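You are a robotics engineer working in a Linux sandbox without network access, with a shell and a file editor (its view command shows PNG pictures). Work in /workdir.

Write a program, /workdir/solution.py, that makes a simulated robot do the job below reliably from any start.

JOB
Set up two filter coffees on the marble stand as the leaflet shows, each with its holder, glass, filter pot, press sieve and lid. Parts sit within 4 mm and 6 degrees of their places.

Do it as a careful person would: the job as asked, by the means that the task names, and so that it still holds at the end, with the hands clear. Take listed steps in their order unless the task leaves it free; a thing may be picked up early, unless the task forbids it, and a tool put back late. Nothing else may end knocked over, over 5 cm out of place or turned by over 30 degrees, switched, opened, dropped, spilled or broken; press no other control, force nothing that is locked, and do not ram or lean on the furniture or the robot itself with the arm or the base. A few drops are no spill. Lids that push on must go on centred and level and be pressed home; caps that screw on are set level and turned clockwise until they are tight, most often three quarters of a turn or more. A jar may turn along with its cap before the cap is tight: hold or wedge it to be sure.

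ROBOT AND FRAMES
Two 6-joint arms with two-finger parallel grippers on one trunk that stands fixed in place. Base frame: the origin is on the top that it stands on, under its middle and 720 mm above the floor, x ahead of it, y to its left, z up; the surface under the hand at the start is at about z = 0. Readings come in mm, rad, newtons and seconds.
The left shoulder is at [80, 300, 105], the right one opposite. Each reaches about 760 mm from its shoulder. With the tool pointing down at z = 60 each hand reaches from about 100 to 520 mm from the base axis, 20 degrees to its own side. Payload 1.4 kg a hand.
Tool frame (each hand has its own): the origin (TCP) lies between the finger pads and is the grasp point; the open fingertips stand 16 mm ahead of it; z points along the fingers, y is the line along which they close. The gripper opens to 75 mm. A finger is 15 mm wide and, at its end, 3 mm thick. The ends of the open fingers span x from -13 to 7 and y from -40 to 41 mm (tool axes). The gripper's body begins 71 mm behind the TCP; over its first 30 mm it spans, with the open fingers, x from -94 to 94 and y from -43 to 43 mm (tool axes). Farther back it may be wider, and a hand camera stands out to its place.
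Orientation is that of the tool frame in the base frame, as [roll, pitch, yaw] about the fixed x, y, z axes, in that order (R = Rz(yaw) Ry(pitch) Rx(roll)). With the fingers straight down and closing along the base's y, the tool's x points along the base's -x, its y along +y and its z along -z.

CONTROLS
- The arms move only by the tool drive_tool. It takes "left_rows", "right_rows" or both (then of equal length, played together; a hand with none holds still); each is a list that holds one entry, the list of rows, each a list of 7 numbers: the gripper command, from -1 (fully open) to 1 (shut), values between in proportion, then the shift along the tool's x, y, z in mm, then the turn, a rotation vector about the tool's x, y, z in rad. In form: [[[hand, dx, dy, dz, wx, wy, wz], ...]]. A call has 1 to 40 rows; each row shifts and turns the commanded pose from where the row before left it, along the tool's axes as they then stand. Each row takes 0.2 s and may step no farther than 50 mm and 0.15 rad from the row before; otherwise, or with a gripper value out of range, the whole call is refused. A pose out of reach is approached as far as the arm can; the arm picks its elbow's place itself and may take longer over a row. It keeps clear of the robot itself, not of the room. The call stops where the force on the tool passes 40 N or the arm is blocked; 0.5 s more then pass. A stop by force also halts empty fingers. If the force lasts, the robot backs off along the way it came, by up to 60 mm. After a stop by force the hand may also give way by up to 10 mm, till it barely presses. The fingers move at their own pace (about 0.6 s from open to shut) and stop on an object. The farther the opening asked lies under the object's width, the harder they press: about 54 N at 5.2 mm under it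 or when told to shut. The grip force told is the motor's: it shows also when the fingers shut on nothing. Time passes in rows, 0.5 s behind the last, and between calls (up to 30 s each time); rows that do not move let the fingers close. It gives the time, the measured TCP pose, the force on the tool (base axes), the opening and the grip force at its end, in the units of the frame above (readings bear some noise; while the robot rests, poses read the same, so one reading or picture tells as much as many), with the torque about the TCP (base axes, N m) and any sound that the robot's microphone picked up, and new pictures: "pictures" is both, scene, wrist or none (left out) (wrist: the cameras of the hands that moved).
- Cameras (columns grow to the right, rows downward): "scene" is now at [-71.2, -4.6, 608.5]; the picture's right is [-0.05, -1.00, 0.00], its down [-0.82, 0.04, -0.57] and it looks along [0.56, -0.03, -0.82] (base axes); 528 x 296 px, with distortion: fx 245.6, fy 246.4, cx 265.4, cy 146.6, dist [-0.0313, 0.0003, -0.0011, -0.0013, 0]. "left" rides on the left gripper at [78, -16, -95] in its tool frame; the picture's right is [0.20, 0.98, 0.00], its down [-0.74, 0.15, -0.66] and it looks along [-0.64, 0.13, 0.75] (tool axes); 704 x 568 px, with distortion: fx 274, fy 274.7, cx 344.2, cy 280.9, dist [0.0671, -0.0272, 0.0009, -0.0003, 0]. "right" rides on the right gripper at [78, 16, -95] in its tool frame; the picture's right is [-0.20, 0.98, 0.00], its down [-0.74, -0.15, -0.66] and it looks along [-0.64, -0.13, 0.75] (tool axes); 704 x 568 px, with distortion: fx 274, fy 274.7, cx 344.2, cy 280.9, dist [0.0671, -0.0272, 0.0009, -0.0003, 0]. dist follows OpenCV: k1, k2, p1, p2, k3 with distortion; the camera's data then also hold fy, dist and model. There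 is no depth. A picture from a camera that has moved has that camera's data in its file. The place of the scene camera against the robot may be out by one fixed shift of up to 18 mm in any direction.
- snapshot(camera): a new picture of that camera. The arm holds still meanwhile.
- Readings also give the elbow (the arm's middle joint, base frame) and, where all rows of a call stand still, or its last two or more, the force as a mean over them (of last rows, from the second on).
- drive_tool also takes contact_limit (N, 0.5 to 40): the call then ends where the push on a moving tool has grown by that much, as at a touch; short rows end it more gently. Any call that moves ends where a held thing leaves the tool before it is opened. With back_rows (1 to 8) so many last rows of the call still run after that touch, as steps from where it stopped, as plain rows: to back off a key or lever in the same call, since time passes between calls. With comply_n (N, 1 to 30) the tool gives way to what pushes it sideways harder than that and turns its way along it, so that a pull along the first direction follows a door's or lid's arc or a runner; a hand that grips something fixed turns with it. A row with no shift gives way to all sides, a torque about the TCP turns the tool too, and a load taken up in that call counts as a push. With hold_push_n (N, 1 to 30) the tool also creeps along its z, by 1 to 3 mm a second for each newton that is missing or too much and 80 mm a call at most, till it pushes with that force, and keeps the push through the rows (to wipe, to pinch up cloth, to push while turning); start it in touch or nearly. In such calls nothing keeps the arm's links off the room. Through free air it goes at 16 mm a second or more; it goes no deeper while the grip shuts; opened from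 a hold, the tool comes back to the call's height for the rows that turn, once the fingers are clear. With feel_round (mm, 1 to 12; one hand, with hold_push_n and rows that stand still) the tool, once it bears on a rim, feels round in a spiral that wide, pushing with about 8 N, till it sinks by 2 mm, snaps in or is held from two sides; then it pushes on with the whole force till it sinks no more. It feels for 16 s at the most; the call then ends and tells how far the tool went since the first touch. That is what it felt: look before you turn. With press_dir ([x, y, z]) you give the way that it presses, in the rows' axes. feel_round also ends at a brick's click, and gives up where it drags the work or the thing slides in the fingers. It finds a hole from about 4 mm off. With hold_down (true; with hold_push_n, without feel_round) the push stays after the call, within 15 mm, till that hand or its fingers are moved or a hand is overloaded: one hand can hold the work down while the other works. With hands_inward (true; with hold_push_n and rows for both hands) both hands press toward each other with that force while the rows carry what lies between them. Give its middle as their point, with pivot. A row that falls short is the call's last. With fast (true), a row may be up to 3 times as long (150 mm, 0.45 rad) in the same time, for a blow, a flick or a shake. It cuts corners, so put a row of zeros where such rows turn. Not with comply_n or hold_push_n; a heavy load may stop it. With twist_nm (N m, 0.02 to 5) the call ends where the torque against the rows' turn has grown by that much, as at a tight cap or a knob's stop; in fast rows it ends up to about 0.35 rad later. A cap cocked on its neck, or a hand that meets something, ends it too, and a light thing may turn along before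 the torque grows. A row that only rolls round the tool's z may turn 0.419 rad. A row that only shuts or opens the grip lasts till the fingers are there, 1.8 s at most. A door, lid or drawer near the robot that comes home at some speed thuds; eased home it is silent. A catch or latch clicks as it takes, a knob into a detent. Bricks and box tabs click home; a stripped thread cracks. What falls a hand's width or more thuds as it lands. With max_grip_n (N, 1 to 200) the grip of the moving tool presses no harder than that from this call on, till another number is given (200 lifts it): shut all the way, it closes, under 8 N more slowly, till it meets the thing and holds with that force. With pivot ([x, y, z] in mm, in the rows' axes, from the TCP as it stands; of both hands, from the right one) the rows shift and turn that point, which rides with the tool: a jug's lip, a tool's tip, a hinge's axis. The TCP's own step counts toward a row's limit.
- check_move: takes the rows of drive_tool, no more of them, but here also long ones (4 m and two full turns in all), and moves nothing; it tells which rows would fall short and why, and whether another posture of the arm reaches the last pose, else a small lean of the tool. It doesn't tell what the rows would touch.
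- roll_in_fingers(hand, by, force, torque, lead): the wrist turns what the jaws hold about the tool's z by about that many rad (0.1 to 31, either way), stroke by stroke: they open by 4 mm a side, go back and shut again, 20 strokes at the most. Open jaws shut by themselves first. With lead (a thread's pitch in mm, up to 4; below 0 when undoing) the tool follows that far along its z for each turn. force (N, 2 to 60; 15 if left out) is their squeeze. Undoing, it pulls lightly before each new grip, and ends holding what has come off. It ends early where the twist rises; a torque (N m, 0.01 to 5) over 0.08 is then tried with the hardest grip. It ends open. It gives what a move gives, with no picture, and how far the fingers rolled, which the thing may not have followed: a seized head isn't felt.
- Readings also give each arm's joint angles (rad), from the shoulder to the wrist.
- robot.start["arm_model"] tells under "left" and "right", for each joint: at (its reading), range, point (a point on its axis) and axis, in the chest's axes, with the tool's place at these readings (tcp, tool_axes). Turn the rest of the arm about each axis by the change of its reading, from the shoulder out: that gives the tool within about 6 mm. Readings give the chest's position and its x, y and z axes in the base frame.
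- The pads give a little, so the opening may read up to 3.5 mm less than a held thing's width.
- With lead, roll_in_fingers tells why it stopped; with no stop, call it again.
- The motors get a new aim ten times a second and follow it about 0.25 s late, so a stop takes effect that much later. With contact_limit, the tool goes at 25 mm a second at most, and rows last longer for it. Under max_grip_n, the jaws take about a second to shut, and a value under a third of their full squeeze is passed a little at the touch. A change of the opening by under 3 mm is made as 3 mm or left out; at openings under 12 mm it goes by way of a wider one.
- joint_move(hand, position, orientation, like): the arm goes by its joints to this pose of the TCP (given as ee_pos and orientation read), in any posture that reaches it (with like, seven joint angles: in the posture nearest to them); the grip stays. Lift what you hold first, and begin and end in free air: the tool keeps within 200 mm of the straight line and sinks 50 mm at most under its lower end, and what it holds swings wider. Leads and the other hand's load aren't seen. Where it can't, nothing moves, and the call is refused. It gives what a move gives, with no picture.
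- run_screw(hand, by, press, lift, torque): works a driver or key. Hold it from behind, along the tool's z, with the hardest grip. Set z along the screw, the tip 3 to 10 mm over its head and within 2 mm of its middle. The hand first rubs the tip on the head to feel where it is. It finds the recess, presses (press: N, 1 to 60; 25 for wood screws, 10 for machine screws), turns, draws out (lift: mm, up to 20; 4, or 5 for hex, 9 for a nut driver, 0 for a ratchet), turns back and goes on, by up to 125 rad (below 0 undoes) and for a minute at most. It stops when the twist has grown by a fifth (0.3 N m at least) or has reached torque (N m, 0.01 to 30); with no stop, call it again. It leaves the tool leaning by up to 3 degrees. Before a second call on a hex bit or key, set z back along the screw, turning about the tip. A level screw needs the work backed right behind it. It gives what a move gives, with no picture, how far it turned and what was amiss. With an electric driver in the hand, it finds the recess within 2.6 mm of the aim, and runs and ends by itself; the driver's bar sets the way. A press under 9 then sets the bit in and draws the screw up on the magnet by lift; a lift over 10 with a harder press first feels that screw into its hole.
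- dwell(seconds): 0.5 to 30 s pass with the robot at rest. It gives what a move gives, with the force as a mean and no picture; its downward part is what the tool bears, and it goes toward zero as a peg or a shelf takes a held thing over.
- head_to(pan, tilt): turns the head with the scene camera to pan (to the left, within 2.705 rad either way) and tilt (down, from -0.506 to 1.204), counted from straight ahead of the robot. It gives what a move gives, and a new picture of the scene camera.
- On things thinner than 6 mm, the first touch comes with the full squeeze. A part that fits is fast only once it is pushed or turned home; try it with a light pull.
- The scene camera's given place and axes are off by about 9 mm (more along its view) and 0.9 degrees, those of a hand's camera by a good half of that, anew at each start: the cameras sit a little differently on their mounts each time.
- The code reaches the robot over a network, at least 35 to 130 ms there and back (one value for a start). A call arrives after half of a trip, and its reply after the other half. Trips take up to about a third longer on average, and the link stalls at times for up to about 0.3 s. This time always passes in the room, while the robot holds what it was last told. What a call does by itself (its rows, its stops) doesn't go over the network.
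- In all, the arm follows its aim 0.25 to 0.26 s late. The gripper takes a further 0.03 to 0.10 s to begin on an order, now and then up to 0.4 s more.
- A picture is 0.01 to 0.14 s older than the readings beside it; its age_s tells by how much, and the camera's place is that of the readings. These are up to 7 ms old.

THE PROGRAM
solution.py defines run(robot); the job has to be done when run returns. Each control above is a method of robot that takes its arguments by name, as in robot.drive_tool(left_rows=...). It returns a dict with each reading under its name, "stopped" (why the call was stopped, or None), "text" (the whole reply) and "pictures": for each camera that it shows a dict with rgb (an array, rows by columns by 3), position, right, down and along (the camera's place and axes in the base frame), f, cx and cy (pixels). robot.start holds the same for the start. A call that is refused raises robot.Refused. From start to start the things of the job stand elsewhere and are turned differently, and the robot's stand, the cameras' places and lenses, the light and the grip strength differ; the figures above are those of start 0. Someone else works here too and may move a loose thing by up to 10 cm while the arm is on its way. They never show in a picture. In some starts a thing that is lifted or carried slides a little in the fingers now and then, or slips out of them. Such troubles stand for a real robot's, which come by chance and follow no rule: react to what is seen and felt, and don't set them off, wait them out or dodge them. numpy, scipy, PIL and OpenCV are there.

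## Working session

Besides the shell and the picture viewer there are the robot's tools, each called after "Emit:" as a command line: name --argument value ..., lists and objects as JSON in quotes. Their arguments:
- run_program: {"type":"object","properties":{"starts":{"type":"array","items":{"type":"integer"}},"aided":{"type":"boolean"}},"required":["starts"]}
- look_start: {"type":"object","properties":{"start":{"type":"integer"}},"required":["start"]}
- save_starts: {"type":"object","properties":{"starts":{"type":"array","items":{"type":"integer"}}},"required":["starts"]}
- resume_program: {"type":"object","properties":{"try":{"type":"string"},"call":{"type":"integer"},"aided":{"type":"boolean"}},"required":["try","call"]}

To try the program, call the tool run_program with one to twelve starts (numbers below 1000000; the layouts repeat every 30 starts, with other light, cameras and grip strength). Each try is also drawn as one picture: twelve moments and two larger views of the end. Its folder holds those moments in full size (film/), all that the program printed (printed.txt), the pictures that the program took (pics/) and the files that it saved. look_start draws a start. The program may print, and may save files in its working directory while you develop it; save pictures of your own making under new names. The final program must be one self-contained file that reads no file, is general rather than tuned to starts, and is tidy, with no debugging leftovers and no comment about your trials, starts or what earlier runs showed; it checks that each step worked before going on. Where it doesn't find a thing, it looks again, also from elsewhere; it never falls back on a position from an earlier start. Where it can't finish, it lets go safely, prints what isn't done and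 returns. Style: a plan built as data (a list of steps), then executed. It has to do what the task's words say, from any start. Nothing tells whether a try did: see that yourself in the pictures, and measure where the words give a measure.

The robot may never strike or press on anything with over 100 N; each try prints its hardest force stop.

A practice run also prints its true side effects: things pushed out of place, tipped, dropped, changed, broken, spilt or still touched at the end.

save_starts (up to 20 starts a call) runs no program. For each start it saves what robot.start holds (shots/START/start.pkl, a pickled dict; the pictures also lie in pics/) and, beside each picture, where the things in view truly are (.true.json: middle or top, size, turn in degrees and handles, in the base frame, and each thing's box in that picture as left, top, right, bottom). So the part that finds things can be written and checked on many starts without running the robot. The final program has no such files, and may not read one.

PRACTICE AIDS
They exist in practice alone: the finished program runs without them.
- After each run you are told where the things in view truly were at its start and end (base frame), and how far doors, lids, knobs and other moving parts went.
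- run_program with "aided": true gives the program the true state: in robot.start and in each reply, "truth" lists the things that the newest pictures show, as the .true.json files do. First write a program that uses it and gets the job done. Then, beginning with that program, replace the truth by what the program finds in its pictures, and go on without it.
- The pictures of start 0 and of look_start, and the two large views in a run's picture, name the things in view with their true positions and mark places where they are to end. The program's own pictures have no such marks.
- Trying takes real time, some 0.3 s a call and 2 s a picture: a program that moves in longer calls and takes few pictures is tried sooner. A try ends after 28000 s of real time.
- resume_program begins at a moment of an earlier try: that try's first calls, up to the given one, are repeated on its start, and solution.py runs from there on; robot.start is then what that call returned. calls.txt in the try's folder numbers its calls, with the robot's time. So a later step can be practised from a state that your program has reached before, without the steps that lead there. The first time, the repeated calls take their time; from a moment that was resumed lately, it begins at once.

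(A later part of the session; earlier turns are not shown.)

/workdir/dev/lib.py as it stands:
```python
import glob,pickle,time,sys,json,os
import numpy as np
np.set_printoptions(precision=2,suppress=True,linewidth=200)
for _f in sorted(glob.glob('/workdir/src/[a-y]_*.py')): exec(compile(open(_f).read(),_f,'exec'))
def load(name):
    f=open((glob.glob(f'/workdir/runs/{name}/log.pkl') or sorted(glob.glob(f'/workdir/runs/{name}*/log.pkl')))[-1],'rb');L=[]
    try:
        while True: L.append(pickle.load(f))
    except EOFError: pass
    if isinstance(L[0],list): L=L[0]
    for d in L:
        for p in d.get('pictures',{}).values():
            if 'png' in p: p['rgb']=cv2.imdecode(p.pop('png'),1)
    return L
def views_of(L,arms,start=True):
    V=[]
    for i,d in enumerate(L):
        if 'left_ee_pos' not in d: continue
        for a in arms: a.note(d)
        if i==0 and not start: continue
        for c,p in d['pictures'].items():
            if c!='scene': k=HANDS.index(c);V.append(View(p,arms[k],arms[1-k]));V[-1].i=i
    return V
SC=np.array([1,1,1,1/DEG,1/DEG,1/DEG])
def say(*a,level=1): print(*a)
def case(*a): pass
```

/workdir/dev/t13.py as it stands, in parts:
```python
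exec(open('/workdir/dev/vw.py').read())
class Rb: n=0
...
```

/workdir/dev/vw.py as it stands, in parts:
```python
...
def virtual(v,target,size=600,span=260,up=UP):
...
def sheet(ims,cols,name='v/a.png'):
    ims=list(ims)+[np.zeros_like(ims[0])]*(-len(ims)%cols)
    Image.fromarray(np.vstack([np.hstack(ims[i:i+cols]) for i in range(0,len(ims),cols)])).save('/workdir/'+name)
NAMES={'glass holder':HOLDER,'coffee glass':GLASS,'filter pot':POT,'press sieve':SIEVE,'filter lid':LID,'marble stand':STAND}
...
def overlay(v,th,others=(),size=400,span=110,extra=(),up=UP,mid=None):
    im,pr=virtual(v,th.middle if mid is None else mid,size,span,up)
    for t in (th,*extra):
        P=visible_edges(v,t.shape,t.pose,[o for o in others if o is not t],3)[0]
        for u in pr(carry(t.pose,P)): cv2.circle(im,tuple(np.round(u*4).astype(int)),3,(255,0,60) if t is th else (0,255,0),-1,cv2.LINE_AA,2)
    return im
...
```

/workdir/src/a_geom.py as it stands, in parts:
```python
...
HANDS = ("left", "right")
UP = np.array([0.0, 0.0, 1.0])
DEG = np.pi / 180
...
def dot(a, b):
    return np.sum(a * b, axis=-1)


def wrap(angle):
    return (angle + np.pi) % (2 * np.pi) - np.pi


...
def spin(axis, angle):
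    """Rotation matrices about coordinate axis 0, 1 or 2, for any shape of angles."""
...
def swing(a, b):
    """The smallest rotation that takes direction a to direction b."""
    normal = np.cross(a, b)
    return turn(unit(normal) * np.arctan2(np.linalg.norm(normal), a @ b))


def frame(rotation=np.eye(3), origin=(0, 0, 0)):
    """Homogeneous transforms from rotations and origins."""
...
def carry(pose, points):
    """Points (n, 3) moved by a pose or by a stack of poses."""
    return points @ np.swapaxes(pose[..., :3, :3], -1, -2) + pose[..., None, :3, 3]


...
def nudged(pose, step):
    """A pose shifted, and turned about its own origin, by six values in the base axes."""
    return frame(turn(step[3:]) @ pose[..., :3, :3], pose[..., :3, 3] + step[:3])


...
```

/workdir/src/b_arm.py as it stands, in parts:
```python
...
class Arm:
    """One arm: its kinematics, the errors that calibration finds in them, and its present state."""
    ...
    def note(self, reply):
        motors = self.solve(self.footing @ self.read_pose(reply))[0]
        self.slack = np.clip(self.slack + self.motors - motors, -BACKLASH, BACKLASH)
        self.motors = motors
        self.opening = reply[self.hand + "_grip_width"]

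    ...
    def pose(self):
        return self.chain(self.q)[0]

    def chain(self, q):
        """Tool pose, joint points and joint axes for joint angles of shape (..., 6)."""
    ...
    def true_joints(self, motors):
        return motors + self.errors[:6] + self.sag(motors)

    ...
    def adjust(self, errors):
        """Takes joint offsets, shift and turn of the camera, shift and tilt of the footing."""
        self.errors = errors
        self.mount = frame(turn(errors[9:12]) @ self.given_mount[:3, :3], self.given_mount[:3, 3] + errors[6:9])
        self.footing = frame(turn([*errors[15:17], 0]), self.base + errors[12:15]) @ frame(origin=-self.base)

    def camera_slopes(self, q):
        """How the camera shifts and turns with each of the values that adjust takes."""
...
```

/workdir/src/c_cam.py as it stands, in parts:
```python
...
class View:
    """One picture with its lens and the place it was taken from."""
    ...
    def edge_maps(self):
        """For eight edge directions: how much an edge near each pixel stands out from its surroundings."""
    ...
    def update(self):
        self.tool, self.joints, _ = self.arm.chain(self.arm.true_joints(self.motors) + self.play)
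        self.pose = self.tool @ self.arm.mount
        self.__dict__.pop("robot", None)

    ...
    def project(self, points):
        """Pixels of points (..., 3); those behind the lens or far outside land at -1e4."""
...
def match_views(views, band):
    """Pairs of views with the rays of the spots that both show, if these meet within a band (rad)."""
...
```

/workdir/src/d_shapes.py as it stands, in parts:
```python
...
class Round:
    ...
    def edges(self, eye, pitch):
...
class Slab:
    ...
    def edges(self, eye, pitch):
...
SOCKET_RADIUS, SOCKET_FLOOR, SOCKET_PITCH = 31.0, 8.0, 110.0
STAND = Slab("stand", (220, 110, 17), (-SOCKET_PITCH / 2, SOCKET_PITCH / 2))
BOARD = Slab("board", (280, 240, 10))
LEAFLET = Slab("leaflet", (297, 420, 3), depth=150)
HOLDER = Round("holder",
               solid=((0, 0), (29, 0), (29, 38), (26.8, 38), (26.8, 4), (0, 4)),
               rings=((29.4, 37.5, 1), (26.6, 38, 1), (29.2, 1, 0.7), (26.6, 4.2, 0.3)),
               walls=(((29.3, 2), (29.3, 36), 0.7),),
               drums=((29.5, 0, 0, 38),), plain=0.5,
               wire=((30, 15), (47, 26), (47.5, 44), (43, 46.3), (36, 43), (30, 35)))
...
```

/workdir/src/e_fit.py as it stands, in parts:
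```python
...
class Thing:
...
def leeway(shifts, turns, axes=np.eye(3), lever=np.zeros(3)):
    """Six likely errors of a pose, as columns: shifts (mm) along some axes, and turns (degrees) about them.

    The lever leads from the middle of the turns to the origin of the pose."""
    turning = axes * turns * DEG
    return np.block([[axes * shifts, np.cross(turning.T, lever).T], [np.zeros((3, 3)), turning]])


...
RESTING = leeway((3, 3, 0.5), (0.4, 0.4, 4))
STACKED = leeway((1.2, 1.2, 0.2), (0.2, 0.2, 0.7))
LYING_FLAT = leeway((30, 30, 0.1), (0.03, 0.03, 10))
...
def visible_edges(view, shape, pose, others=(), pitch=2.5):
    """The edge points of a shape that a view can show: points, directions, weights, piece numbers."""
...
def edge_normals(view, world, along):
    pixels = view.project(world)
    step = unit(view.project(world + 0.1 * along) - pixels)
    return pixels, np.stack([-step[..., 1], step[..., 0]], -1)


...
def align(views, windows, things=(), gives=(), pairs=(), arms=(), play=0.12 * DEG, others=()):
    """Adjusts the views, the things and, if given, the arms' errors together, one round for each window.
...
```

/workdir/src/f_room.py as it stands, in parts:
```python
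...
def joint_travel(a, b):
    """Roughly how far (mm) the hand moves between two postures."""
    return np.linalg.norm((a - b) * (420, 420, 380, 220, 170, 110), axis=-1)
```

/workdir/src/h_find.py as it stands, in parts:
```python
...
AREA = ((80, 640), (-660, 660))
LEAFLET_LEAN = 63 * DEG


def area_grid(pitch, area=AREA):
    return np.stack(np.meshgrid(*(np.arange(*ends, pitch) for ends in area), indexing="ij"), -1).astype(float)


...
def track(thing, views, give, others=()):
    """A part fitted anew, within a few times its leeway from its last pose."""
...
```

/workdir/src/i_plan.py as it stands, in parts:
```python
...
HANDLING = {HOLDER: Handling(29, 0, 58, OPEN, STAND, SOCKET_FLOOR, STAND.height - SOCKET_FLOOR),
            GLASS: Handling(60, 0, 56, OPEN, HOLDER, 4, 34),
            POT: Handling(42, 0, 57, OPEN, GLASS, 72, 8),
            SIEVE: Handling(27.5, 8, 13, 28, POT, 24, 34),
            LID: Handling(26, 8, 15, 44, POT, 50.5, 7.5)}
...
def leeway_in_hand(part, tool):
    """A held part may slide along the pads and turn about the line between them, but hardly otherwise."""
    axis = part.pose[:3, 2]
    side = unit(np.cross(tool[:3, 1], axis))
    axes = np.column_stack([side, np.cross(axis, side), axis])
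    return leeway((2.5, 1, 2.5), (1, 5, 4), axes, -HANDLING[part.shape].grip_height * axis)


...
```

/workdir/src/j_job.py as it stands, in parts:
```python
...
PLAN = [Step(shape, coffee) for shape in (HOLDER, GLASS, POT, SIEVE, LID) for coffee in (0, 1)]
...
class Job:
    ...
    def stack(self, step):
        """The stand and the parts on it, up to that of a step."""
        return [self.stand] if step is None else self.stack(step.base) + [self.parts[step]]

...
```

Emit:
run_program --starts '[0,1,4,9]' --aided true

```text
start 0: the program ran to its end; ended at 631 s after 253 calls; force stops 0; side effects: none; picture: runs/012_start0/film.png
truly, at the start (base frame, mm): marble stand middle [279.0, -122.0, 9.0], turned 178.0 degrees; glass holder middle [224.0, 271.0, 31.0], turned -166.0 degrees; coffee glass middle [465.0, 162.0, 50.0], turned 37.0 degrees; filter pot middle [456.0, 29.0, 39.0], turned -168.0 degrees; press sieve middle [362.0, 135.0, 27.0], turned -90.0 degrees; filter lid middle [204.0, 27.0, 22.0], turned 31.0 degrees; glass holder middle [301.0, -488.0, 34.0], turned -20.0 degrees; coffee glass middle [433.0, -515.0, 50.0], turned -151.0 degrees; filter pot middle [448.0, -304.0, 35.0], turned 130.0 degrees; press sieve middle [409.0, -412.0, 27.0], turned -94.0 degrees; filter lid middle [246.0, -380.0, 26.0], turned -130.0 degrees; left filter coffee parts board middle [357.0, 135.0, 5.0], turned -90.0 degrees; right filter coffee parts board middle [355.0, -443.0, 5.0], turned -88.0 degrees
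truly, at the end (base frame, mm): marble stand middle [279.0, -122.0, 9.0], turned 178.0 degrees; glass holder middle [214.0, -119.0, 32.0], turned -178.0 degrees; coffee glass middle [224.0, -120.0, 52.0], turned -27.0 degrees; filter pot middle [224.0, -118.0, 113.0], turned 130.0 degrees; press sieve middle [224.0, -118.0, 123.0], turned -127.0 degrees; filter lid middle [204.0, 27.0, 22.0], turned 31.0 degrees; glass holder middle [344.0, -124.0, 32.0], turned -3.0 degrees; coffee glass middle [333.0, -123.0, 52.0], turned -51.0 degrees; filter pot middle [332.0, -122.0, 113.0], turned 127.0 degrees; press sieve middle [409.0, -412.0, 27.0], turned -94.0 degrees; filter lid middle [246.0, -380.0, 26.0], turned -130.0 degrees; right filter coffee parts board middle [355.0, -443.0, 5.0], turned -88.0 degrees; left filter coffee parts board middle [357.0, 135.0, 5.0], turned -90.0 degrees
The left coffee's sieve is not where it was.
No hand can move the sieve.
No hand can move the sieve.
No hand can move the sieve.
No hand can move the sieve.
No hand can move the sieve.
No hand can move the sieve.
No hand can move the sieve.
No hand can move the sieve.
Not in place: the left coffee's sieve, the right coffee's sieve, the left coffee's lid, the right coffee's lid.
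calls 253 pics 99 wall 1011 robot 896 cpu 83

start 1: the program ran to its end; ended at 1356 s after 646 calls; force stops 0; side effects: none; picture: runs/012_start1/film.png
truly, at the start (base frame, mm): marble stand middle [363.0, 88.0, 9.0], turned -24.0 degrees; coffee glass middle [417.0, 409.0, 50.0], turned -51.0 degrees; filter pot middle [308.0, 463.0, 34.0], turned 10.0 degrees; press sieve middle [344.0, 232.0, 27.0], turned 6.0 degrees; filter lid middle [183.0, 264.0, 16.0], turned 100.0 degrees; glass holder middle [281.0, -271.0, 34.0], turned 122.0 degrees; coffee glass middle [485.0, -375.0, 27.0], turned -6.0 degrees; filter pot middle [378.0, -111.0, 39.0], turned -6.0 degrees; press sieve middle [356.0, -200.0, 27.0], turned -81.0 degrees; filter lid middle [207.0, -179.0, 26.0], turned -29.0 degrees; left filter coffee parts board middle [354.0, 324.0, 5.0], turned -88.0 degrees; right filter coffee parts board middle [351.0, -201.0, 5.0], turned -81.0 degrees; filter coffee leaflet middle [624.0, 19.0, 133.0], turned -89.0 degrees
truly, at the end (base frame, mm): marble stand middle [363.0, 88.0, 9.0], turned -24.0 degrees; glass holder middle [423.0, 62.0, 32.0], turned -22.0 degrees; coffee glass middle [414.0, 66.0, 52.0], turned -61.0 degrees; filter pot middle [414.0, 66.0, 113.0], turned -14.0 degrees; filter lid middle [413.0, 65.0, 151.0], turned 3.0 degrees; glass holder middle [302.0, 115.0, 32.0], turned 158.0 degrees; coffee glass middle [312.0, 111.0, 52.0], turned 105.0 degrees; filter pot middle [312.0, 111.0, 113.0], turned 32.0 degrees; filter lid middle [311.0, 112.0, 151.0], turned 55.0 degrees; left filter coffee parts board middle [354.0, 324.0, 5.0], turned -88.0 degrees; right filter coffee parts board middle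 [351.0, -201.0, 5.0], turned -81.0 degrees
The right coffee's holder did not go down into its seat.
The right coffee's holder did not go down into its seat.
The right coffee's holder did not go down into its seat.
A move was cut short: out of reach.
A move was cut short: out of reach.
The right hand has met something.
The right coffee's glass is not exactly in its place.
A move was cut short: out of reach.
The right coffee's sieve is not exactly in its place.
The right coffee's sieve is not exactly in its place.
The left arm finds no free way.
Both filter coffees are set up.
calls 646 pics 187 wall 2212 robot 2066 cpu 113

start 4: the program ran to its end; ended at 956 s after 435 calls; force stops 0; side effects: none; picture: runs/012_start4/film.png
truly, at the start (base frame, mm): marble stand middle [356.0, -28.0, 9.0], turned -151.0 degrees; glass holder middle [288.0, 361.0, 34.0], turned 74.0 degrees; coffee glass middle [386.0, 230.0, 50.0], turned 77.0 degrees; filter pot middle [404.0, 132.0, 39.0], turned -14.0 degrees; press sieve middle [439.0, 369.0, 23.0], turned 95.0 degrees; filter lid middle [258.0, 212.0, 26.0], turned 93.0 degrees; glass holder middle [174.0, -229.0, 28.0], turned 125.0 degrees; coffee glass middle [530.0, -464.0, 27.0], turned 7.0 degrees; filter pot middle [478.0, -294.0, 39.0], turned -174.0 degrees; press sieve middle [405.0, -219.0, 27.0], turned -30.0 degrees; filter lid middle [287.0, -337.0, 26.0], turned 134.0 degrees; right filter coffee parts board middle [349.0, -283.0, 5.0], turned -85.0 degrees; left filter coffee parts board middle [357.0, 235.0, 5.0], turned -90.0 degrees; filter coffee leaflet middle [622.0, -30.0, 133.0], turned -90.0 degrees
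truly, at the end (base frame, mm): marble stand middle [356.0, -28.0, 9.0], turned -151.0 degrees; glass holder middle [413.0, 4.0, 32.0], turned 30.0 degrees; coffee glass middle [405.0, -1.0, 52.0], turned -13.0 degrees; filter pot middle [404.0, -1.0, 113.0], turned -34.0 degrees; filter lid middle [403.0, -1.0, 151.0], turned -10.0 degrees; glass holder middle [298.0, -60.0, 32.0], turned -153.0 degrees; coffee glass middle [308.0, -55.0, 52.0], turned 170.0 degrees; filter pot middle [309.0, -54.0, 113.0], turned -128.0 degrees; filter lid middle [309.0, -53.0, 151.0], turned -122.0 degrees; right filter coffee parts board middle [349.0, -283.0, 5.0], turned -85.0 degrees; left filter coffee parts board middle [357.0, 235.0, 5.0], turned -90.0 degrees
The left arm finds no free way.
A move was cut short: out of reach.
A move was cut short: stopped in row 12 (right hand): the held thing left the tool; the commanded pose is now the measured one.
The right coffee's glass is not exactly in its place.
The right coffee's glass is not exactly in its place.
The left coffee's lid is not where it was.
Both filter coffees are set up.
calls 435 pics 145 wall 1505 robot 1375 cpu 97

start 9: the program ran to its end; ended at 285 s after 106 calls; force stops 0; side effects: filtre holder0 is still touched; picture: runs/012_start9/film.png
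truly, at the start (base frame, mm): marble stand middle [342.0, -130.0, 9.0], turned 30.0 degrees; glass holder middle [216.0, 158.0, 35.0], turned -27.0 degrees; coffee glass middle [461.0, 333.0, 27.0], turned 152.0 degrees; filter pot middle [449.0, 56.0, 39.0], turned -126.0 degrees; press sieve middle [362.0, 135.0, 27.0], turned -90.0 degrees; filter lid middle [199.0, 36.0, 22.0], turned 112.0 degrees; glass holder middle [172.0, -383.0, 24.0], turned 60.0 degrees; coffee glass middle [373.0, -527.0, 50.0], turned 98.0 degrees; filter pot middle [448.0, -418.0, 39.0], turned -64.0 degrees; press sieve middle [473.0, -513.0, 27.0], turned -127.0 degrees; filter lid middle [269.0, -342.0, 26.0], turned -93.0 degrees; left filter coffee parts board middle [357.0, 135.0, 5.0], turned -90.0 degrees; right filter coffee parts board middle [341.0, -411.0, 5.0], turned -93.0 degrees
truly, at the end (base frame, mm): marble stand middle [343.0, -130.0, 9.0], turned 30.0 degrees; glass holder middle [277.0, 396.0, 208.0], turned -16.0 degrees; coffee glass middle [461.0, 333.0, 27.0], turned 152.0 degrees; filter pot middle [449.0, 56.0, 39.0], turned -126.0 degrees; press sieve middle [362.0, 135.0, 27.0], turned -90.0 degrees; filter lid middle [199.0, 36.0, 22.0], turned 112.0 degrees; glass holder middle [172.0, -383.0, 24.0], turned 60.0 degrees; coffee glass middle [373.0, -527.0, 50.0], turned 98.0 degrees; filter pot middle [448.0, -418.0, 39.0], turned -64.0 degrees; press sieve middle [473.0, -513.0, 27.0], turned -127.0 degrees; filter lid middle [269.0, -342.0, 26.0], turned -93.0 degrees; right filter coffee parts board middle [341.0, -411.0, 5.0], turned -93.0 degrees; left filter coffee parts board middle [357.0, 135.0, 5.0], turned -90.0 degrees
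The left coffee's holder is not exactly in its place.
The left coffee's holder did not go down into its seat.
The left coffee's holder did not go down into its seat.
The left arm finds no free way.
The left coffee's holder can't be put down as it is held.
The left arm finds no free way.
The left arm finds no free way.
The left arm finds no free way.
The left arm finds no free way.
Not in place: the left coffee's holder, the right coffee's holder, the left coffee's glass, the right coffee's glass, the left coffee's pot, the right coffee's pot, the left coffee's sieve, the right coffee's sieve, the left coffee's lid, the right coffee's lid.
calls 106 pics 47 wall 477 robot 394 cpu 49
```

```bash
cd /workdir && cat > nv.sh <<'E'
#!/bin/sh
# nv.sh run from to : notes without the fine steering lines
awk -v a=${2:-0} -v b=${3:-9999} '{n=substr($1,2)+0; if(n>=a&&n<=b)print}' /workdir/runs/$1/notes.txt | grep -v "${4:- steer \| down [-0-9]}" | sed 's/  */ /g;s/\[ /[/g;s/ \]/]/g;s/the \(.\)[a-z]* coffee.s /\1-/' | cut -c1-170
E
chmod +x nv.sh; ./nv.sh 012_start9 13 110; ./nv.sh 012_start0 222
```

```text
[13] slabs 0.88 0.69 0.64 matches 1721
[13] found l-glass 0.68 [459.23 328.06 27.29] tilt 86
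[13] found r-glass 0.67 [353.57 -533.74 50.98] tilt 0
[13] found l-holder 0.74 [203.09 161.91 26.31] tilt 21
[13] found r-pot 0.87 [430.86 -425.2 39.91] tilt 1
[13] found l-sieve 0.68 [355.46 132.32 27.54] tilt 1
[13] found r-holder 0.72 [150.06 -393.31 17.72] tilt 2
[13] found r-lid 0.77 [253.3 -346.36 26.19] tilt 1
[13] found l-pot 0.77 [441.63 50.77 39.16] tilt 1
[13] found l-lid 0.84 [189.74 34.94 21.45] tilt 16
[15] l-holder try 1
[15] plan 0.57 right lean 50 tilt 21 direct
[16] sight holder 0.69 moved [-2.59 1.87 -0.03] tilt 21.8
[17] sight holder 0.64 moved [-1.06 0.64 0.09] tilt 21.6
[21] gripped 58.1 16.7 miss [-0.67 -1.1 -0.54]
[25] fit | holder 0.67 [-0.57 -0.06 -0.99] | stand 0.79 [-0.55 0.53 0.09]
[25] gauge 0.67 slid [1.93 0.12 -1.67 0.21 -0.9 1.1]
[28] fit | holder 0.62 [-0.35 -0.04 -0.98] | stand 0.80 [0.15 -0.01 0.08]
[28] gauge 0.62 slid [0.45 0.46 -0.19 -0.3 0.48 0.41]
[39] lowered to -3.9
[42] sight holder 0.69 moved [-3.34 0.93 2.81] tilt 1.4
[42] fit | holder 0.69 [-1.33 -0.75 -1.05] | stand 0.78 [1.26 0.57 0.06]
[42] released [2.79 1.09 1.46 3.13] [-2.59 0.33 -1.08]
[42] fit | holder 0.68 [0.18 0.01 -0.23] | stand 0.78 [0.59 0.16 0.14]
[42] placed [3.21 0.39 0.01 2.85] [-3.23 -0.27 -0.39]
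[42] !! l-holder is not exactly in its place
[44] l-holder try 2
[44] plan 0.53 left lean 50 tilt 0 direct
[46] sight holder 0.77 moved [0.04 0.04 0.24] tilt 0.1
[47] sight holder 0.71 moved [-0.04 -0.46 0.39] tilt 0.1
[52] gripped 58.0 16.2 miss [-0.19 0.47 1.22]
[56] fit | holder 0.60 [-0.19 -0.3 -1.2] | stand 0.77 [0.41 0.96 0.13]
[56] gauge 0.60 slid [-1.12 0.08 1.54 0.31 -1.61 0.35]
[59] fit | holder 0.65 [-0.13 -0.28 -1.17] | stand 0.78 [0.18 0.15 0.11]
[59] gauge 0.65 slid [-0.68 0.17 0.49 0.09 -0.57 0.43]
[70] lowered to 6.6
[70] !! l-holder did not go down into its seat
[72] l-holder try 3
[76] fit | holder 0.59 [0.22 0.35 -1.02] | stand 0.76 [-0.19 -0.14 0.1]
[76] gauge 0.59 slid [2.1 0.06 -2.55 0.8 6.16 0.85]
[80] fit | holder 0.63 [-0.18 -0.32 -1.01] | stand 0.76 [0.18 -0.08 0.08]
[80] gauge 0.63 slid [-0.32 0.19 0.42 -0.41 -0.34 0.07]
[88] lowered to 7.4
[88] !! l-holder did not go down into its seat
[90] l-holder try 4
[91] !! the left arm finds no free way
[92] l-holder try 5
[95] fit | holder 0.63 [-0.25 -0.5 0.25] | stand 0.71 [-0.49 -0.56 -0.01]
[95] gauge 0.63 slid [1.3 -0.18 -1.13 -0.48 3.25 -0.6]
[95] !! l-holder can't be put down as it is held
[97] l-holder try 6
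[98] !! the left arm finds no free way
[99] l-holder try 7
[99] !! the left arm finds no free way
[100] l-holder try 8
[100] !! the left arm finds no free way
[101] l-holder try 9
[101] !! the left arm finds no free way
[228] lowered to -2.9
[231] sight sieve 0.47 moved [0.94 2.54 0.02] tilt 0.8
[231] !! l-sieve is not where it was
[231] l-sieve try 2
[252] found l-sieve 0.64 [48.92 -296.7 14.95] tilt 121
[252] plan 0.00 left lean -180 tilt 121 direct
[252] !! no hand can move the sieve
[252] l-sieve try 3
[252] plan 0.00 left lean -180 tilt 121 direct
[252] !! no hand can move the sieve
[252] l-sieve try 4
[252] plan 0.00 left lean -180 tilt 121 direct
[252] !! no hand can move the sieve
[252] l-sieve try 5
[252] plan 0.00 left lean -180 tilt 121 direct
[252] !! no hand can move the sieve
[252] l-sieve try 6
[252] plan 0.00 left lean -180 tilt 121 direct
[252] !! no hand can move the sieve
[252] l-sieve try 7
[252] plan 0.00 left lean -180 tilt 121 direct
[252] !! no hand can move the sieve
[252] l-sieve try 8
[252] plan 0.00 left lean -180 tilt 121 direct
[252] !! no hand can move the sieve
[252] l-sieve try 9
[252] plan 0.00 left lean -180 tilt 121 direct
[252] !! no hand can move the sieve
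```

```bash
cd /workdir && cat > dev/cs.py <<'E'
exec(open('/workdir/dev/vw.py').read())
def stream(p):
    f=open(p,'rb');out=[]
    try:
        while True: out.append(pickle.load(f))
    except EOFError: return out
class Run:
    def __init__(s,name):
        s.name=name;s.L=stream(f'/workdir/runs/{name}/log.pkl');s.C=stream(f'/workdir/runs/{name}/cases.pkl')
        s.arms=[Arm(h,s.L[0]) for h in HANDS];s.state=[]
        for d in s.L:
            if 'left_ee_pos' in d:
                for a in s.arms: a.note(d)
            s.state.append([(a.motors,a.slack,a.opening) for a in s.arms])
    def views(s,c,play=True):
        for a,e in zip(s.arms,c['errors']): a.adjust(e)
        V=[]
        for call,hand,p in c['views']:
            for a,st in zip(s.arms,s.state[call]): a.motors,a.slack,a.opening=st
            k=HANDS.index(hand);pic=dict(s.L[call]['pictures'][hand]);pic['rgb']=cv2.imdecode(pic['png'],1)
            v=View(pic,s.arms[k],s.arms[1-k]);v.play=p*play;v.update();v.call=call;V.append(v)
        return V
    def things(s,c):
        return [Thing(sh,*p) for sh,p in zip((LEAFLET,STAND,BOARD,BOARD),c['slabs'])],{k:Thing(PLAN[k].shape,*p) for k,p in c['parts'].items()}
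    def at(s,call): return [c for c in s.C if c['call']==call][-1]
    def truth(s,c,thing,near=None):
        T=[o for o in s.L[c['call']].get('truth') or [] if NAMES.get(o['name']) is thing.shape]
        return min(T,key=lambda o:np.linalg.norm(o['centre']-thing.middle)) if T else None
def centre(t): return carry(t.pose,np.array([[9.8*(t.shape is HOLDER),0,t.shape.height/2+5*(t.shape is HOLDER)]]))[0]
E
cat > dev/ov.py <<'E'
exec(open('/workdir/dev/cs.py').read())
ims=[];runs={}
size=int(os.environ.get('SZ',330));span=int(os.environ.get('SP',120))
for w in sys.argv[1:]:
    if not w.isdigit(): R=Run(w);continue
    c=R.at(int(w));V=R.views(c);slabs,parts=R.things(c);th=parts[c['step']]
    st=[slabs[1]]+[parts[k] for k in range(c['step']%2,c['step'],2)]
    for v in V:
        im=overlay(v,th,[*slabs,*parts.values()],size,span,st,mid=th.middle-10*UP);cv2.putText(im,f"{w}{v.arm.hand[0]} {np.linalg.norm(v.pose[:3,3]-th.middle):.0f}",(3,14),0,0.5,(255,255,0),1);ims.append(im)
sheet(ims,int(os.environ.get('NC',4)))
E
python dev/ov.py 012_start9 28 42 59 80
```

```text
(no output)
```

View /workdir/v/a.png

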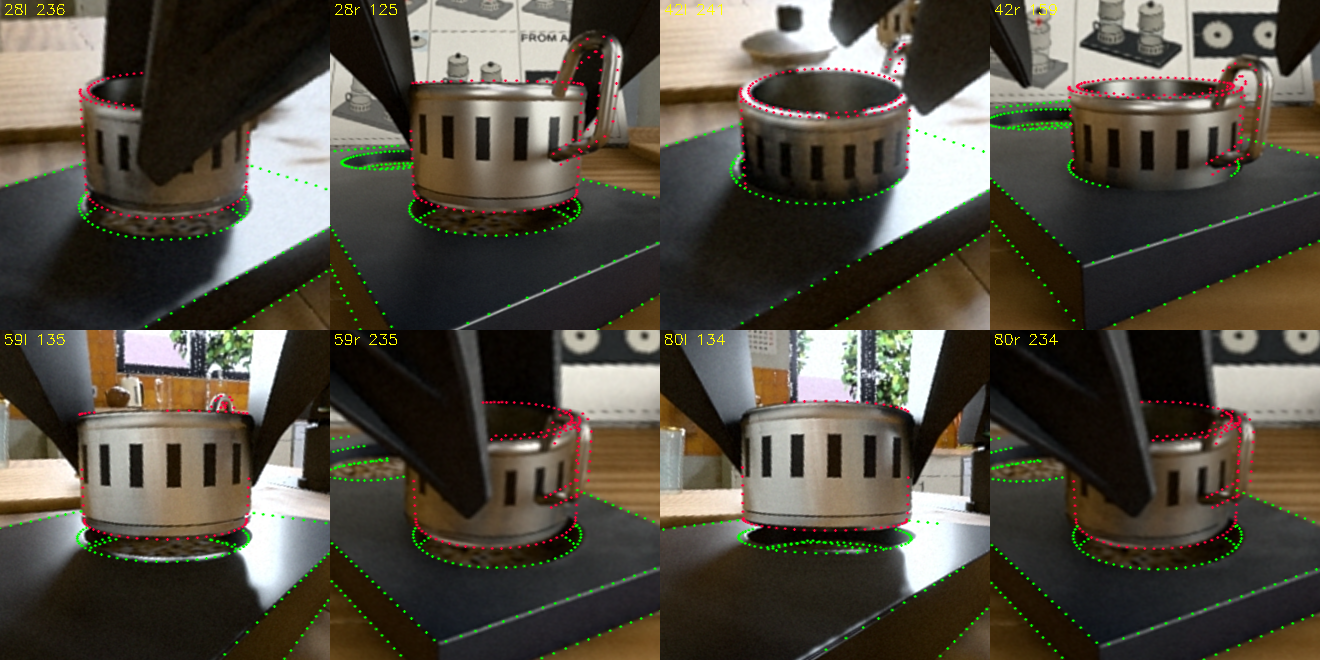

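```bash
cd /workdir && cat > dev/t19.py <<'E'
exec(open('/workdir/dev/cs.py').read())
ES=np.r_[[1/DEG]*6,1,1,1,[1/DEG]*3,1,1,1,1/DEG,1/DEG]
R=Run(sys.argv[1]);c0=R.C[0];V=R.views(c0);slabs,_=R.things(c0);arms=R.arms
W=[]
for c in R.C[1:]:
    for v in R.views(c,False):
        if all(u.arm is not v.arm or joint_travel(u.motors,v.motors)>60 for u in W): W.append(v)
W=W[:36];before=[v.pose for v in W];e0=np.array([a.errors for a in arms])
A=V+W
for band,w in ((0.04,(8,2,8)),(0.015,(3,1,8))):
    P=match_views(A,band);align(A,np.geomspace(*w),pairs=P,arms=arms,play=0.08*DEG)
align(A,np.geomspace(3,0.9,8),slabs[1:],[LYING_FLAT]*3,P,arms,play=0.2*DEG)
print(e0*ES,'\n',np.array([a.errors for a in arms])*ES,[round(s.score,2) for s in slabs])
print('play sd survey',np.array([v.play for v in V]).std(0)/DEG,'work',np.array([v.play for v in W]).std(0)/DEG)
def spot(p): return carry(p,np.array([[0,0,180.]]))[0]
for a in arms:
    own=[(v,b) for v,b in zip(W,before) if v.arm is a]
    d0=np.array([spot(v.pose)-spot(b) for v,b in own]);d1=np.array([spot(v.pose)-spot(a.chain(a.true_joints(v.motors))[0]@a.mount) for v,b in own])
    print(a.hand,len(own),'old cal: mean',d0.mean(0),'sd',d0.std(0),'max',np.abs(d0).max(0),' new cal sd',d1.std(0),'max',np.abs(d1).max(0))
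pickle.dump([(v.call,v.arm.hand,v.motors,v.play,v.pose) for v in A],open(f'runs/{R.name}/big.pkl','wb'))
E
export OMP_NUM_THREADS=1; (python dev/t19.py 012_start9; python dev/t19.py 012_start0) & (python dev/t19.py 012_start1;python dev/t19.py 012_start4) > /tmp/b; wait; cat /tmp/b
```

```text
[[ 1.18 -0.03 -1.21  0.84  0.47  4.36  6.66  1.27 -6.18 -0.86 -0.48 -0.06 -2.26  4.87 -2.13 -0.11 -0.38]
 [-0.86  0.81  0.02  3.55 -0.6   5.43  1.52 -3.8  -4.91  0.11 -0.34  0.09  2.24 -4.96 -1.99 -0.12 -1.35]] 
 [[ 1.23  0.14 -1.7   1.24  0.5   4.38  6.89  1.38 -4.72 -0.86 -0.45 -0.07 -2.57  4.71 -2.37 -0.08 -0.34]
 [-1.11  0.68 -0.57  4.26 -0.78  5.26  0.98 -4.85 -4.76 -0.04 -0.18  0.1   2.57 -4.7  -5.13 -0.2  -1.41]] [0.0, np.float64(0.79), np.float64(0.65), np.float64(0.65)]
play sd survey [0.12 0.09 0.09 0.06 0.09 0.1 ] work [0.05 0.18 0.08 0.1  0.07 0.08]
left 4 old cal: mean [-0.68 -1.61 -1.97] sd [0.72 0.33 0.47] max [1.75 2.08 2.62]  new cal sd [0.65 0.41 0.42] max [1.11 0.59 1.52]
right 5 old cal: mean [ 0.85 -0.98 -1.24] sd [0.54 0.95 1.24] max [1.69 2.29 2.62]  new cal sd [0.25 0.64 1.38] max [0.56 0.98 2.11]
[[-0.31  0.07 -0.42  2.75 -0.   -1.99 -3.27 -3.6  -1.73  0.45  0.12  0.06  1.2   1.64 -1.45 -0.19 -0.57]
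 [ 0.9   0.13 -0.7   0.36 -0.    0.88  4.61  2.61  2.17 -0.37 -0.36 -0.01 -1.27 -1.64 -1.25  0.05 -0.78]] 
 [[-0.57  0.06 -0.59  2.96 -0.14 -2.19 -3.25 -3.54 -1.61  0.59  0.08  0.06  1.37  1.02 -2.94 -0.06 -0.59]
 [ 0.76  0.09 -0.9   0.56 -0.03  0.8   4.65  2.36  1.75 -0.42 -0.35 -0.01 -1.34 -1.02 -2.22  0.05 -0.69]] [0.0, np.float64(0.62), np.float64(0.63), np.float64(0.6)]
play sd survey [0.1  0.1  0.05 0.06 0.06 0.07] work [0.07 0.09 0.05 0.06 0.06 0.06]
left 18 old cal: mean [ 1.15  0.08 -1.63] sd [0.57 0.37 0.6 ] max [2.11 0.98 2.4 ]  new cal sd [0.37 0.29 0.3 ] max [0.79 0.67 0.85]
right 18 old cal: mean [ 0.11 -0.26 -0.1 ] sd [0.7  0.41 0.55] max [1.66 0.87 1.1 ]  new cal sd [0.51 0.37 0.6 ] max [1.3  0.71 1.17]
[[ 1.27  0.75 -0.42  0.24  0.18 -1.65 -1.72 -1.9   4.26  0.13  0.11  0.04 -2.   -1.04  0.61 -0.03 -1.21]
 [-0.52  0.54 -0.02  3.97  1.87 -3.57 -0.78 -5.96 -1.23  0.1  -0.11  0.02  1.85  0.93 -1.48 -0.25 -1.1 ]] 
 [[ 1.17  0.64 -0.45  0.36  0.16 -1.72 -1.46 -1.67  4.62  0.16  0.17  0.03 -1.93 -1.62  0.14 -0.02 -1.24]
 [-0.57  0.58 -0.16  4.11  1.78 -3.69 -0.96 -5.82 -1.69  0.02 -0.04  0.02  1.95  1.61 -3.31 -0.36 -1.25]] [0.0, np.float64(0.67), np.float64(0.69), np.float64(0.68)]
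play sd survey [0.08 0.08 0.05 0.05 0.07 0.06] work [0.06 0.05 0.06 0.05 0.08 0.05]
left 13 old cal: mean [ 0.05  0.08 -0.6 ] sd [0.66 0.38 0.38] max [1.28 0.75 1.05]  new cal sd [0.36 0.38 0.24] max [0.75 0.75 0.71]
right 23 old cal: mean [-0.08  0.8  -1.12] sd [0.5  0.58 0.8 ] max [0.97 1.82 2.43]  new cal sd [0.39 0.39 0.41] max [0.77 0.76 1.03]
[[-0.9   0.62 -0.98  1.92 -1.24  2.1   9.14 -0.65 -2.53  0.52  0.05 -0.03  2.51  2.42 -1.56 -0.1  -0.9 ]
 [ 1.56  0.22 -0.19 -2.07  2.38 -0.22  2.47 -5.37 -5.27  0.24 -0.04  0.05 -2.66 -2.28  3.74  0.28 -0.68]] 
 [[-1.01  0.49 -0.92  1.99 -1.38  1.93  9.39  0.03 -2.12  0.66  0.09 -0.03  2.58  1.73 -1.83 -0.02 -0.92]
 [ 1.3   0.08 -0.38 -1.68  2.19 -0.38  1.39 -4.53 -5.8   0.21  0.09  0.04 -2.51 -1.72  0.81  0.21 -0.75]] [0.0, np.float64(0.68), np.float64(0.65), np.float64(0.66)]
play sd survey [0.09 0.12 0.07 0.1  0.05 0.07] work [0.06 0.06 0.06 0.05 0.08 0.05]
left 17 old cal: mean [-0.02 -0.22 -1.16] sd [0.69 0.43 0.44] max [1.17 1.06 2.14]  new cal sd [0.4  0.5  0.32] max [0.84 1.44 1.07]
right 19 old cal: mean [-0.53 -0.05 -0.89] sd [0.67 0.9  0.77] max [1.89 2.02 2.31]  new cal sd [0.3  0.37 0.38] max [0.75 1.09 1.04]
```

```bash
cd /workdir && python - <<'E'
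exec(open('/workdir/dev/cs.py').read())
for n in ('012_start1','012_start4'):
    R=Run(n);print(n,' '.join(f"{c['call']}{c['kind'][0]}{c['step']}" for c in R.C if c['kind'] in('gauge','placed')))
E
```

```text
012_start1 26g0 29g0 42p0 54g1 57g1 71g1 74g1 91g1 94g1 112g1 135g1 139g1 155g1 158g1 170g1 179g1 200g1 204g1 220p1 231g2 235g2 251p2 263g3 287g3 290g3 310p3 323g3 327g3 343g3 365g3 368g3 386p3 398g4 401g4 412p4 425g5 428g5 439p5 451g6 454g6 471p6 483g7 505g7 508g7 525p7 536g7 539g7 556p7 567g7 570g7 587p7 599g8 603g8 616p8 630g9 633g9 644p9
012_start4 27g0 30g0 42p0 59g1 62g1 75p1 86g2 91g2 107p2 138g3 163g3 166g3 182p3 194g3 197g3 217p3 229g3 232g3 250p3 261g4 266g4 277p4 289g5 292g5 303p5 315g6 318g6 334p6 346g7 349g7 366p7 391g8 394g8 405p8 417g9 420g9 433p9
```

```bash
cd /workdir && SZ=440 SP=100 NC=3 python dev/ov.py 012_start4 266 318 334 394 | true; python - <<'E'
exec(open('/workdir/dev/cs.py').read())
R=Run('012_start4');ims=[]
for w,hands,dz in ((30,'lr',0),(91,'lr',-15),(266,'lr',-12),(318,'lr',-5),(334,'lr',0),(394,'lr',-5)):
    c=R.at(w);V=R.views(c);slabs,parts=R.things(c);th=parts[c['step']]
    for v in V:
        im,pr=virtual(v,th.middle+dz*UP,340,110 if w==91 else 90);cv2.putText(im,f"{w}{v.arm.hand[0]} {np.linalg.norm(v.pose[:3,3]-th.middle):.0f}",(3,14),0,0.5,(255,255,0),1);ims.append(im)
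sheet(ims,4)
E
```

```text
(no output)
```

View /workdir/v/a.png

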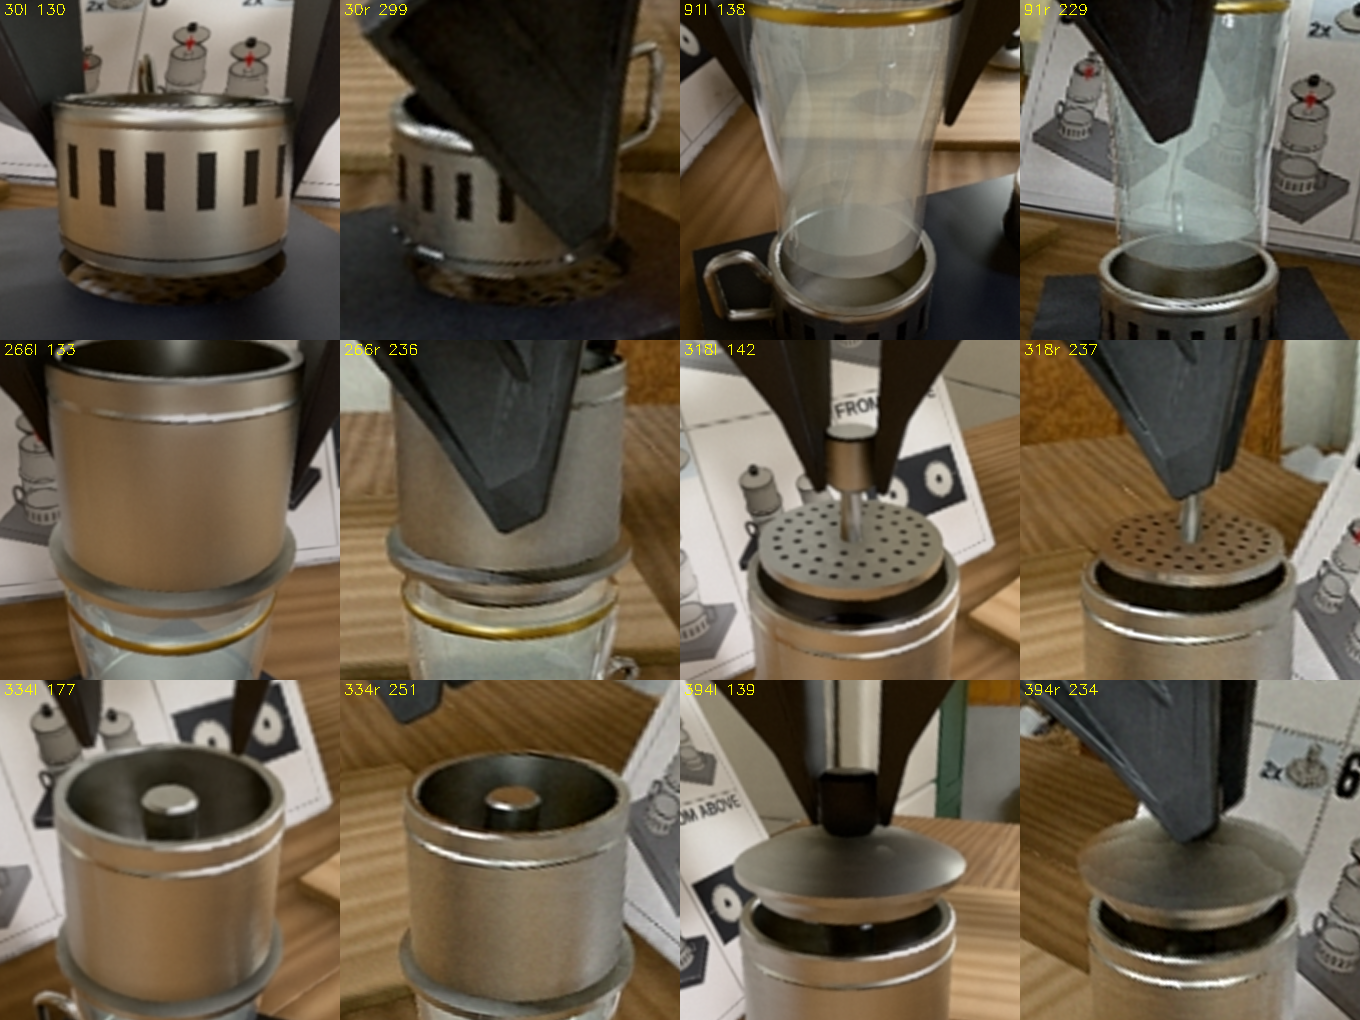

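```bash
cd /workdir && cat >> src/h_find.py <<'E'


def register(view, point, things, others, reach=10):
    """Turns a view by the few pixels that lay the edges of some things near a point on the picture's."""
    seen = [(thing.pose, visible_edges(view, thing.shape, thing.pose, [t for t in others if t is not thing]))
            for thing in things]
    world = np.vstack([carry(pose, edges[0]) for pose, edges in seen] + [point])
    along = np.vstack([edges[1] @ pose[:3, :3].T for pose, edges in seen] + [UP])
    weight = np.concatenate([edges[2] for _, edges in seen] + [[0]]) / (1 + dot(world - point, world - point) / 90 ** 2)
    pixels, normals = edge_normals(view, world, along)
    gain = np.stack([(view.project(world + 0.1 * axis) - pixels) * 10 for axis in np.eye(3)], -1)
    slopes = view.arm.camera_slopes(view.arm.true_joints(view.motors))[:, :6]
    flow = -gain @ (slopes[:3] + np.cross(slopes[3:].T, (world - view.pose[:3, 3])[:, None]).swapaxes(1, 2))
    shifts = area_grid(1, [(-reach, reach + 1)] * 2).reshape(-1, 2)
    plays = shifts @ np.linalg.pinv(flow[-1]).T
    moved = (pixels[..., None] + flow @ plays.T + 0.5).clip(0, np.array(view.rgb.shape[1::-1])[:, None] - 1).astype(int)
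    direction = (np.arctan2(-normals[:, 0], normals[:, 1]) * (8 / np.pi) + 8.5).astype(int) & 7
    fit = weight @ view.edge_maps[direction[:, None], moved[:, 1], moved[:, 0]] / (127 * weight.sum() + 1e3)
    view.play = view.play + plays[np.argmax(fit - 0.0004 * dot(shifts, shifts))]
    view.update()


def measure(part, give, bases, views, others):
    """A part fitted anew against the stand and the parts under it, which are fitted anew with it."""
    if bases:
        for view in views:
            register(view, part.middle, bases, [part, *others])
        align(views, (2, 1.5), bases, [STACKED] * len(bases), play=VIEW_PLAY, others=[part])
    part = track(part, views, give, others)
    align(views, (2, 1.5, 1.2, 1, 1, 1), [part, *bases], [give] + [STACKED] * len(bases), play=VIEW_PLAY,
          others=[thing for thing in others if thing not in bases])
    return part
E
python - <<'E'
s=open('/workdir/src/h_find.py').read()
s=s.replace("LEAFLET_LEAN = 63 * DEG\n","LEAFLET_LEAN = 63 * DEG\nVIEW_PLAY = 0.2 * DEG\n")
open('/workdir/src/h_find.py','w').write(s)
s=open('/workdir/src/i_plan.py').read()
s=s.replace("leeway((2.5, 1, 2.5), (1, 5, 4)","leeway((2.5, 1.5, 2.5), (1, 5, 4)")
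open('/workdir/src/i_plan.py','w').write(s)
E
cat > dev/ev.py <<'E'
exec(open('/workdir/dev/cs.py').read())
def nominal(slabs,k):
    x=STAND.sockets[k%2];z=SOCKET_FLOOR;sh=PLAN[k].shape
    while sh is not HOLDER: z+=HANDLING[sh].seat;sh=HANDLING[sh].base
    return slabs[1].pose@frame(spin(2,np.pi*(x<0)),(x,0,z))
def redo(R,c,rng,noise=1):
    V=R.views(c,False);slabs,parts=R.things(c);k=c['step'];th=parts.pop(k)
    s=slabs[1];s.pose=frame(spin(2,np.arctan2(s.pose[1,0],s.pose[0,0])),s.pose[:3,3]*(1,1,0))
    bases=[s]+[parts[j] for j in range(k%2,k,2)]
    for j in c['done']:
        if j in parts:
            p=parts[j].pose;parts[j].pose=frame(swing(p[:3,2],UP)@p[:3,:3],[*p[:2,3],nominal(slabs,j)[2,3]])
    if c['kind']=='gauge':
        tool=[t for t,l in zip(c['tools'],c['loads']) if l is not None][0];give=leeway_in_hand(th,tool)
    else:
        p=th.pose;th.pose=frame(swing(p[:3,2],UP)@p[:3,:3],[*p[:2,3],nominal(slabs,k)[2,3]]);give=RESTING
    th=Thing(th.shape,nudged(th.pose,give@rng.normal(size=6)*0.5*noise))
    part=measure(th,give,bases,V,[*slabs,*parts.values()])
    return part,bases,V,[*slabs,*parts.values()]
def error(R,c,part,bases):
    a,b=R.truth(c,part),R.truth(c,bases[-1])
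    if not a or not b or np.linalg.norm(a['centre']-part.middle)>30 or np.linalg.norm(b['centre']-bases[-1].middle)>30: return None
    st=R.truth(c,bases[0]);g=wrap(2*(st['yaw']*DEG-np.arctan2(*bases[0].pose[1::-1,0])))/2 if st else 0
    e=spin(2,g)@(centre(part)-centre(bases[-1]))-(np.array(a['centre'])-b['centre'])
    return np.r_[e,part.tilt/DEG-a['tilt'],wrap(np.arctan2(*part.pose[1::-1,0])+g-a['yaw']*DEG)/DEG if part.shape.wire else 0]
def cases(R):
    for c in R.C:
        if c['kind'] in('gauge','placed'):
            slabs,parts=R.things(c)
            if np.linalg.norm((parts[c['step']].pose-nominal(slabs,c['step']))[:2,3])<12: yield c
E
cat > dev/t20.py <<'E'
exec(open('/workdir/dev/ev.py').read())
out=[]
for n in sys.argv[2:]:
    R=Run(n);rng=np.random.default_rng(0)
    for c in cases(R):
        slabs,parts=R.things(c);k=c['step'];old=error(R,c,parts[k],[slabs[1]]+[parts[j] for j in range(k%2,k,2)])
        part,bases,V,_=redo(R,c,rng);new=error(R,c,part,bases)
        out.append(dict(run=n,call=c['call'],kind=c['kind'],k=k,old=old,new=new,score=part.score,base=[b.score for b in bases],pose=part.pose,bases=[b.pose for b in bases],plays=[v.play for v in V]))
pickle.dump(out,open(f'/tmp/ev{sys.argv[1]}.pkl','wb'))
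E
cat > dev/t21.py <<'E'
import pickle,numpy as np
np.set_printoptions(precision=1,suppress=True,linewidth=200)
O=sum([pickle.load(open(f'/tmp/ev{i}.pkl','rb')) for i in (0,1)],[])
for s,name in enumerate('holder glass pot sieve lid'.split()):
    for kind in ('gauge','placed'):
        A=[o for o in O if o['k']//2==s and o['kind']==kind];o=[o for o in A if o['new'] is not None and o['old'] is not None]
        if not o: continue
        a,b=np.array([x['old'] for x in o]),np.array([x['new'] for x in o]);la,lb=np.hypot(*a.T[:2]),np.hypot(*b.T[:2]);w=o[lb.argmax()]
        print(f"{name:6}{kind:7}{len(o):3} old {np.sqrt((la**2).mean()):.2f} max {la.max():.1f} | new {np.sqrt((lb**2).mean()):.2f} max {lb.max():.1f} ({w['run'][4:]}:{w['call']}) z,tilt,yaw mean {b.mean(0)[2:]} sd {b.std(0)[2:]} score {min(x['score'] for x in A):.2f}/{np.mean([x['score'] for x in A]):.2f} base {min(x['base'][-1] for x in A):.2f}")
E
cat > ev.sh <<'E'
#!/bin/sh
cd /workdir; export OMP_NUM_THREADS=1
python dev/t20.py 0 $(cat dev/set0) & python dev/t20.py 1 $(cat dev/set1); wait; python dev/t21.py
E
echo 012_start1 012_start9 > dev/set0; echo 012_start4 012_start0 > dev/set1; chmod +x ev.sh; time ./ev.sh
```

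```text
holdergauge   30 old 1.72 max 3.9 | new 1.44 max 4.1 (start9:59) z,tilt,yaw mean [-0.1 -0.1 -0.9] sd [0.6 0.9 2. ] score 0.61/0.68 base 0.73
holderplaced   7 old 1.27 max 2.7 | new 1.15 max 2.3 (start9:42) z,tilt,yaw mean [-0.4  0.2 -0.9] sd [0.3 0.1 0.8] score 0.70/0.77 base 0.79
glass gauge   20 old 1.55 max 3.2 | new 1.50 max 3.3 (start0:85) z,tilt,yaw mean [1.3 0.1 0. ] sd [0.5 0.4 0. ] score 0.58/0.64 base 0.61
glass placed   9 old 1.89 max 2.9 | new 1.75 max 3.1 (start0:101) z,tilt,yaw mean [0.9 0.2 0. ] sd [0.2 0.  0. ] score 0.66/0.71 base 0.58
pot   gauge   12 old 1.11 max 1.7 | new 0.91 max 1.4 (start1:398) z,tilt,yaw mean [1.2 0.4 0. ] sd [0.4 0.4 0. ] score 0.69/0.77 base 0.63
pot   placed   6 old 0.83 max 1.4 | new 1.02 max 1.6 (start1:412) z,tilt,yaw mean [0.8 0.2 0. ] sd [0.2 0.1 0. ] score 0.79/0.82 base 0.51
sieve gauge   14 old 0.61 max 1.1 | new 0.74 max 1.9 (start4:349) z,tilt,yaw mean [0.5 0.6 0. ] sd [0.6 1.1 0. ] score 0.63/0.73 base 0.77
sieve placed   6 old 1.29 max 2.5 | new 1.15 max 1.7 (start1:471) z,tilt,yaw mean [1.3 0.5 0. ] sd [0.2 0.2 0. ] score 0.62/0.65 base 0.80
lid   gauge    8 old 2.35 max 5.4 | new 1.56 max 2.9 (start1:599) z,tilt,yaw mean [-1.2  0.3  0. ] sd [0.5 0.2 0. ] score 0.62/0.72 base 0.22
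lid   placed   4 old 1.90 max 2.5 | new 2.02 max 3.1 (start1:616) z,tilt,yaw mean [-1.8  0.2  0. ] sd [0.1 0.1 0. ] score 0.64/0.72 base 0.00
real	0m39.271s
user	1m15.694s
sys	0m0.664s
```

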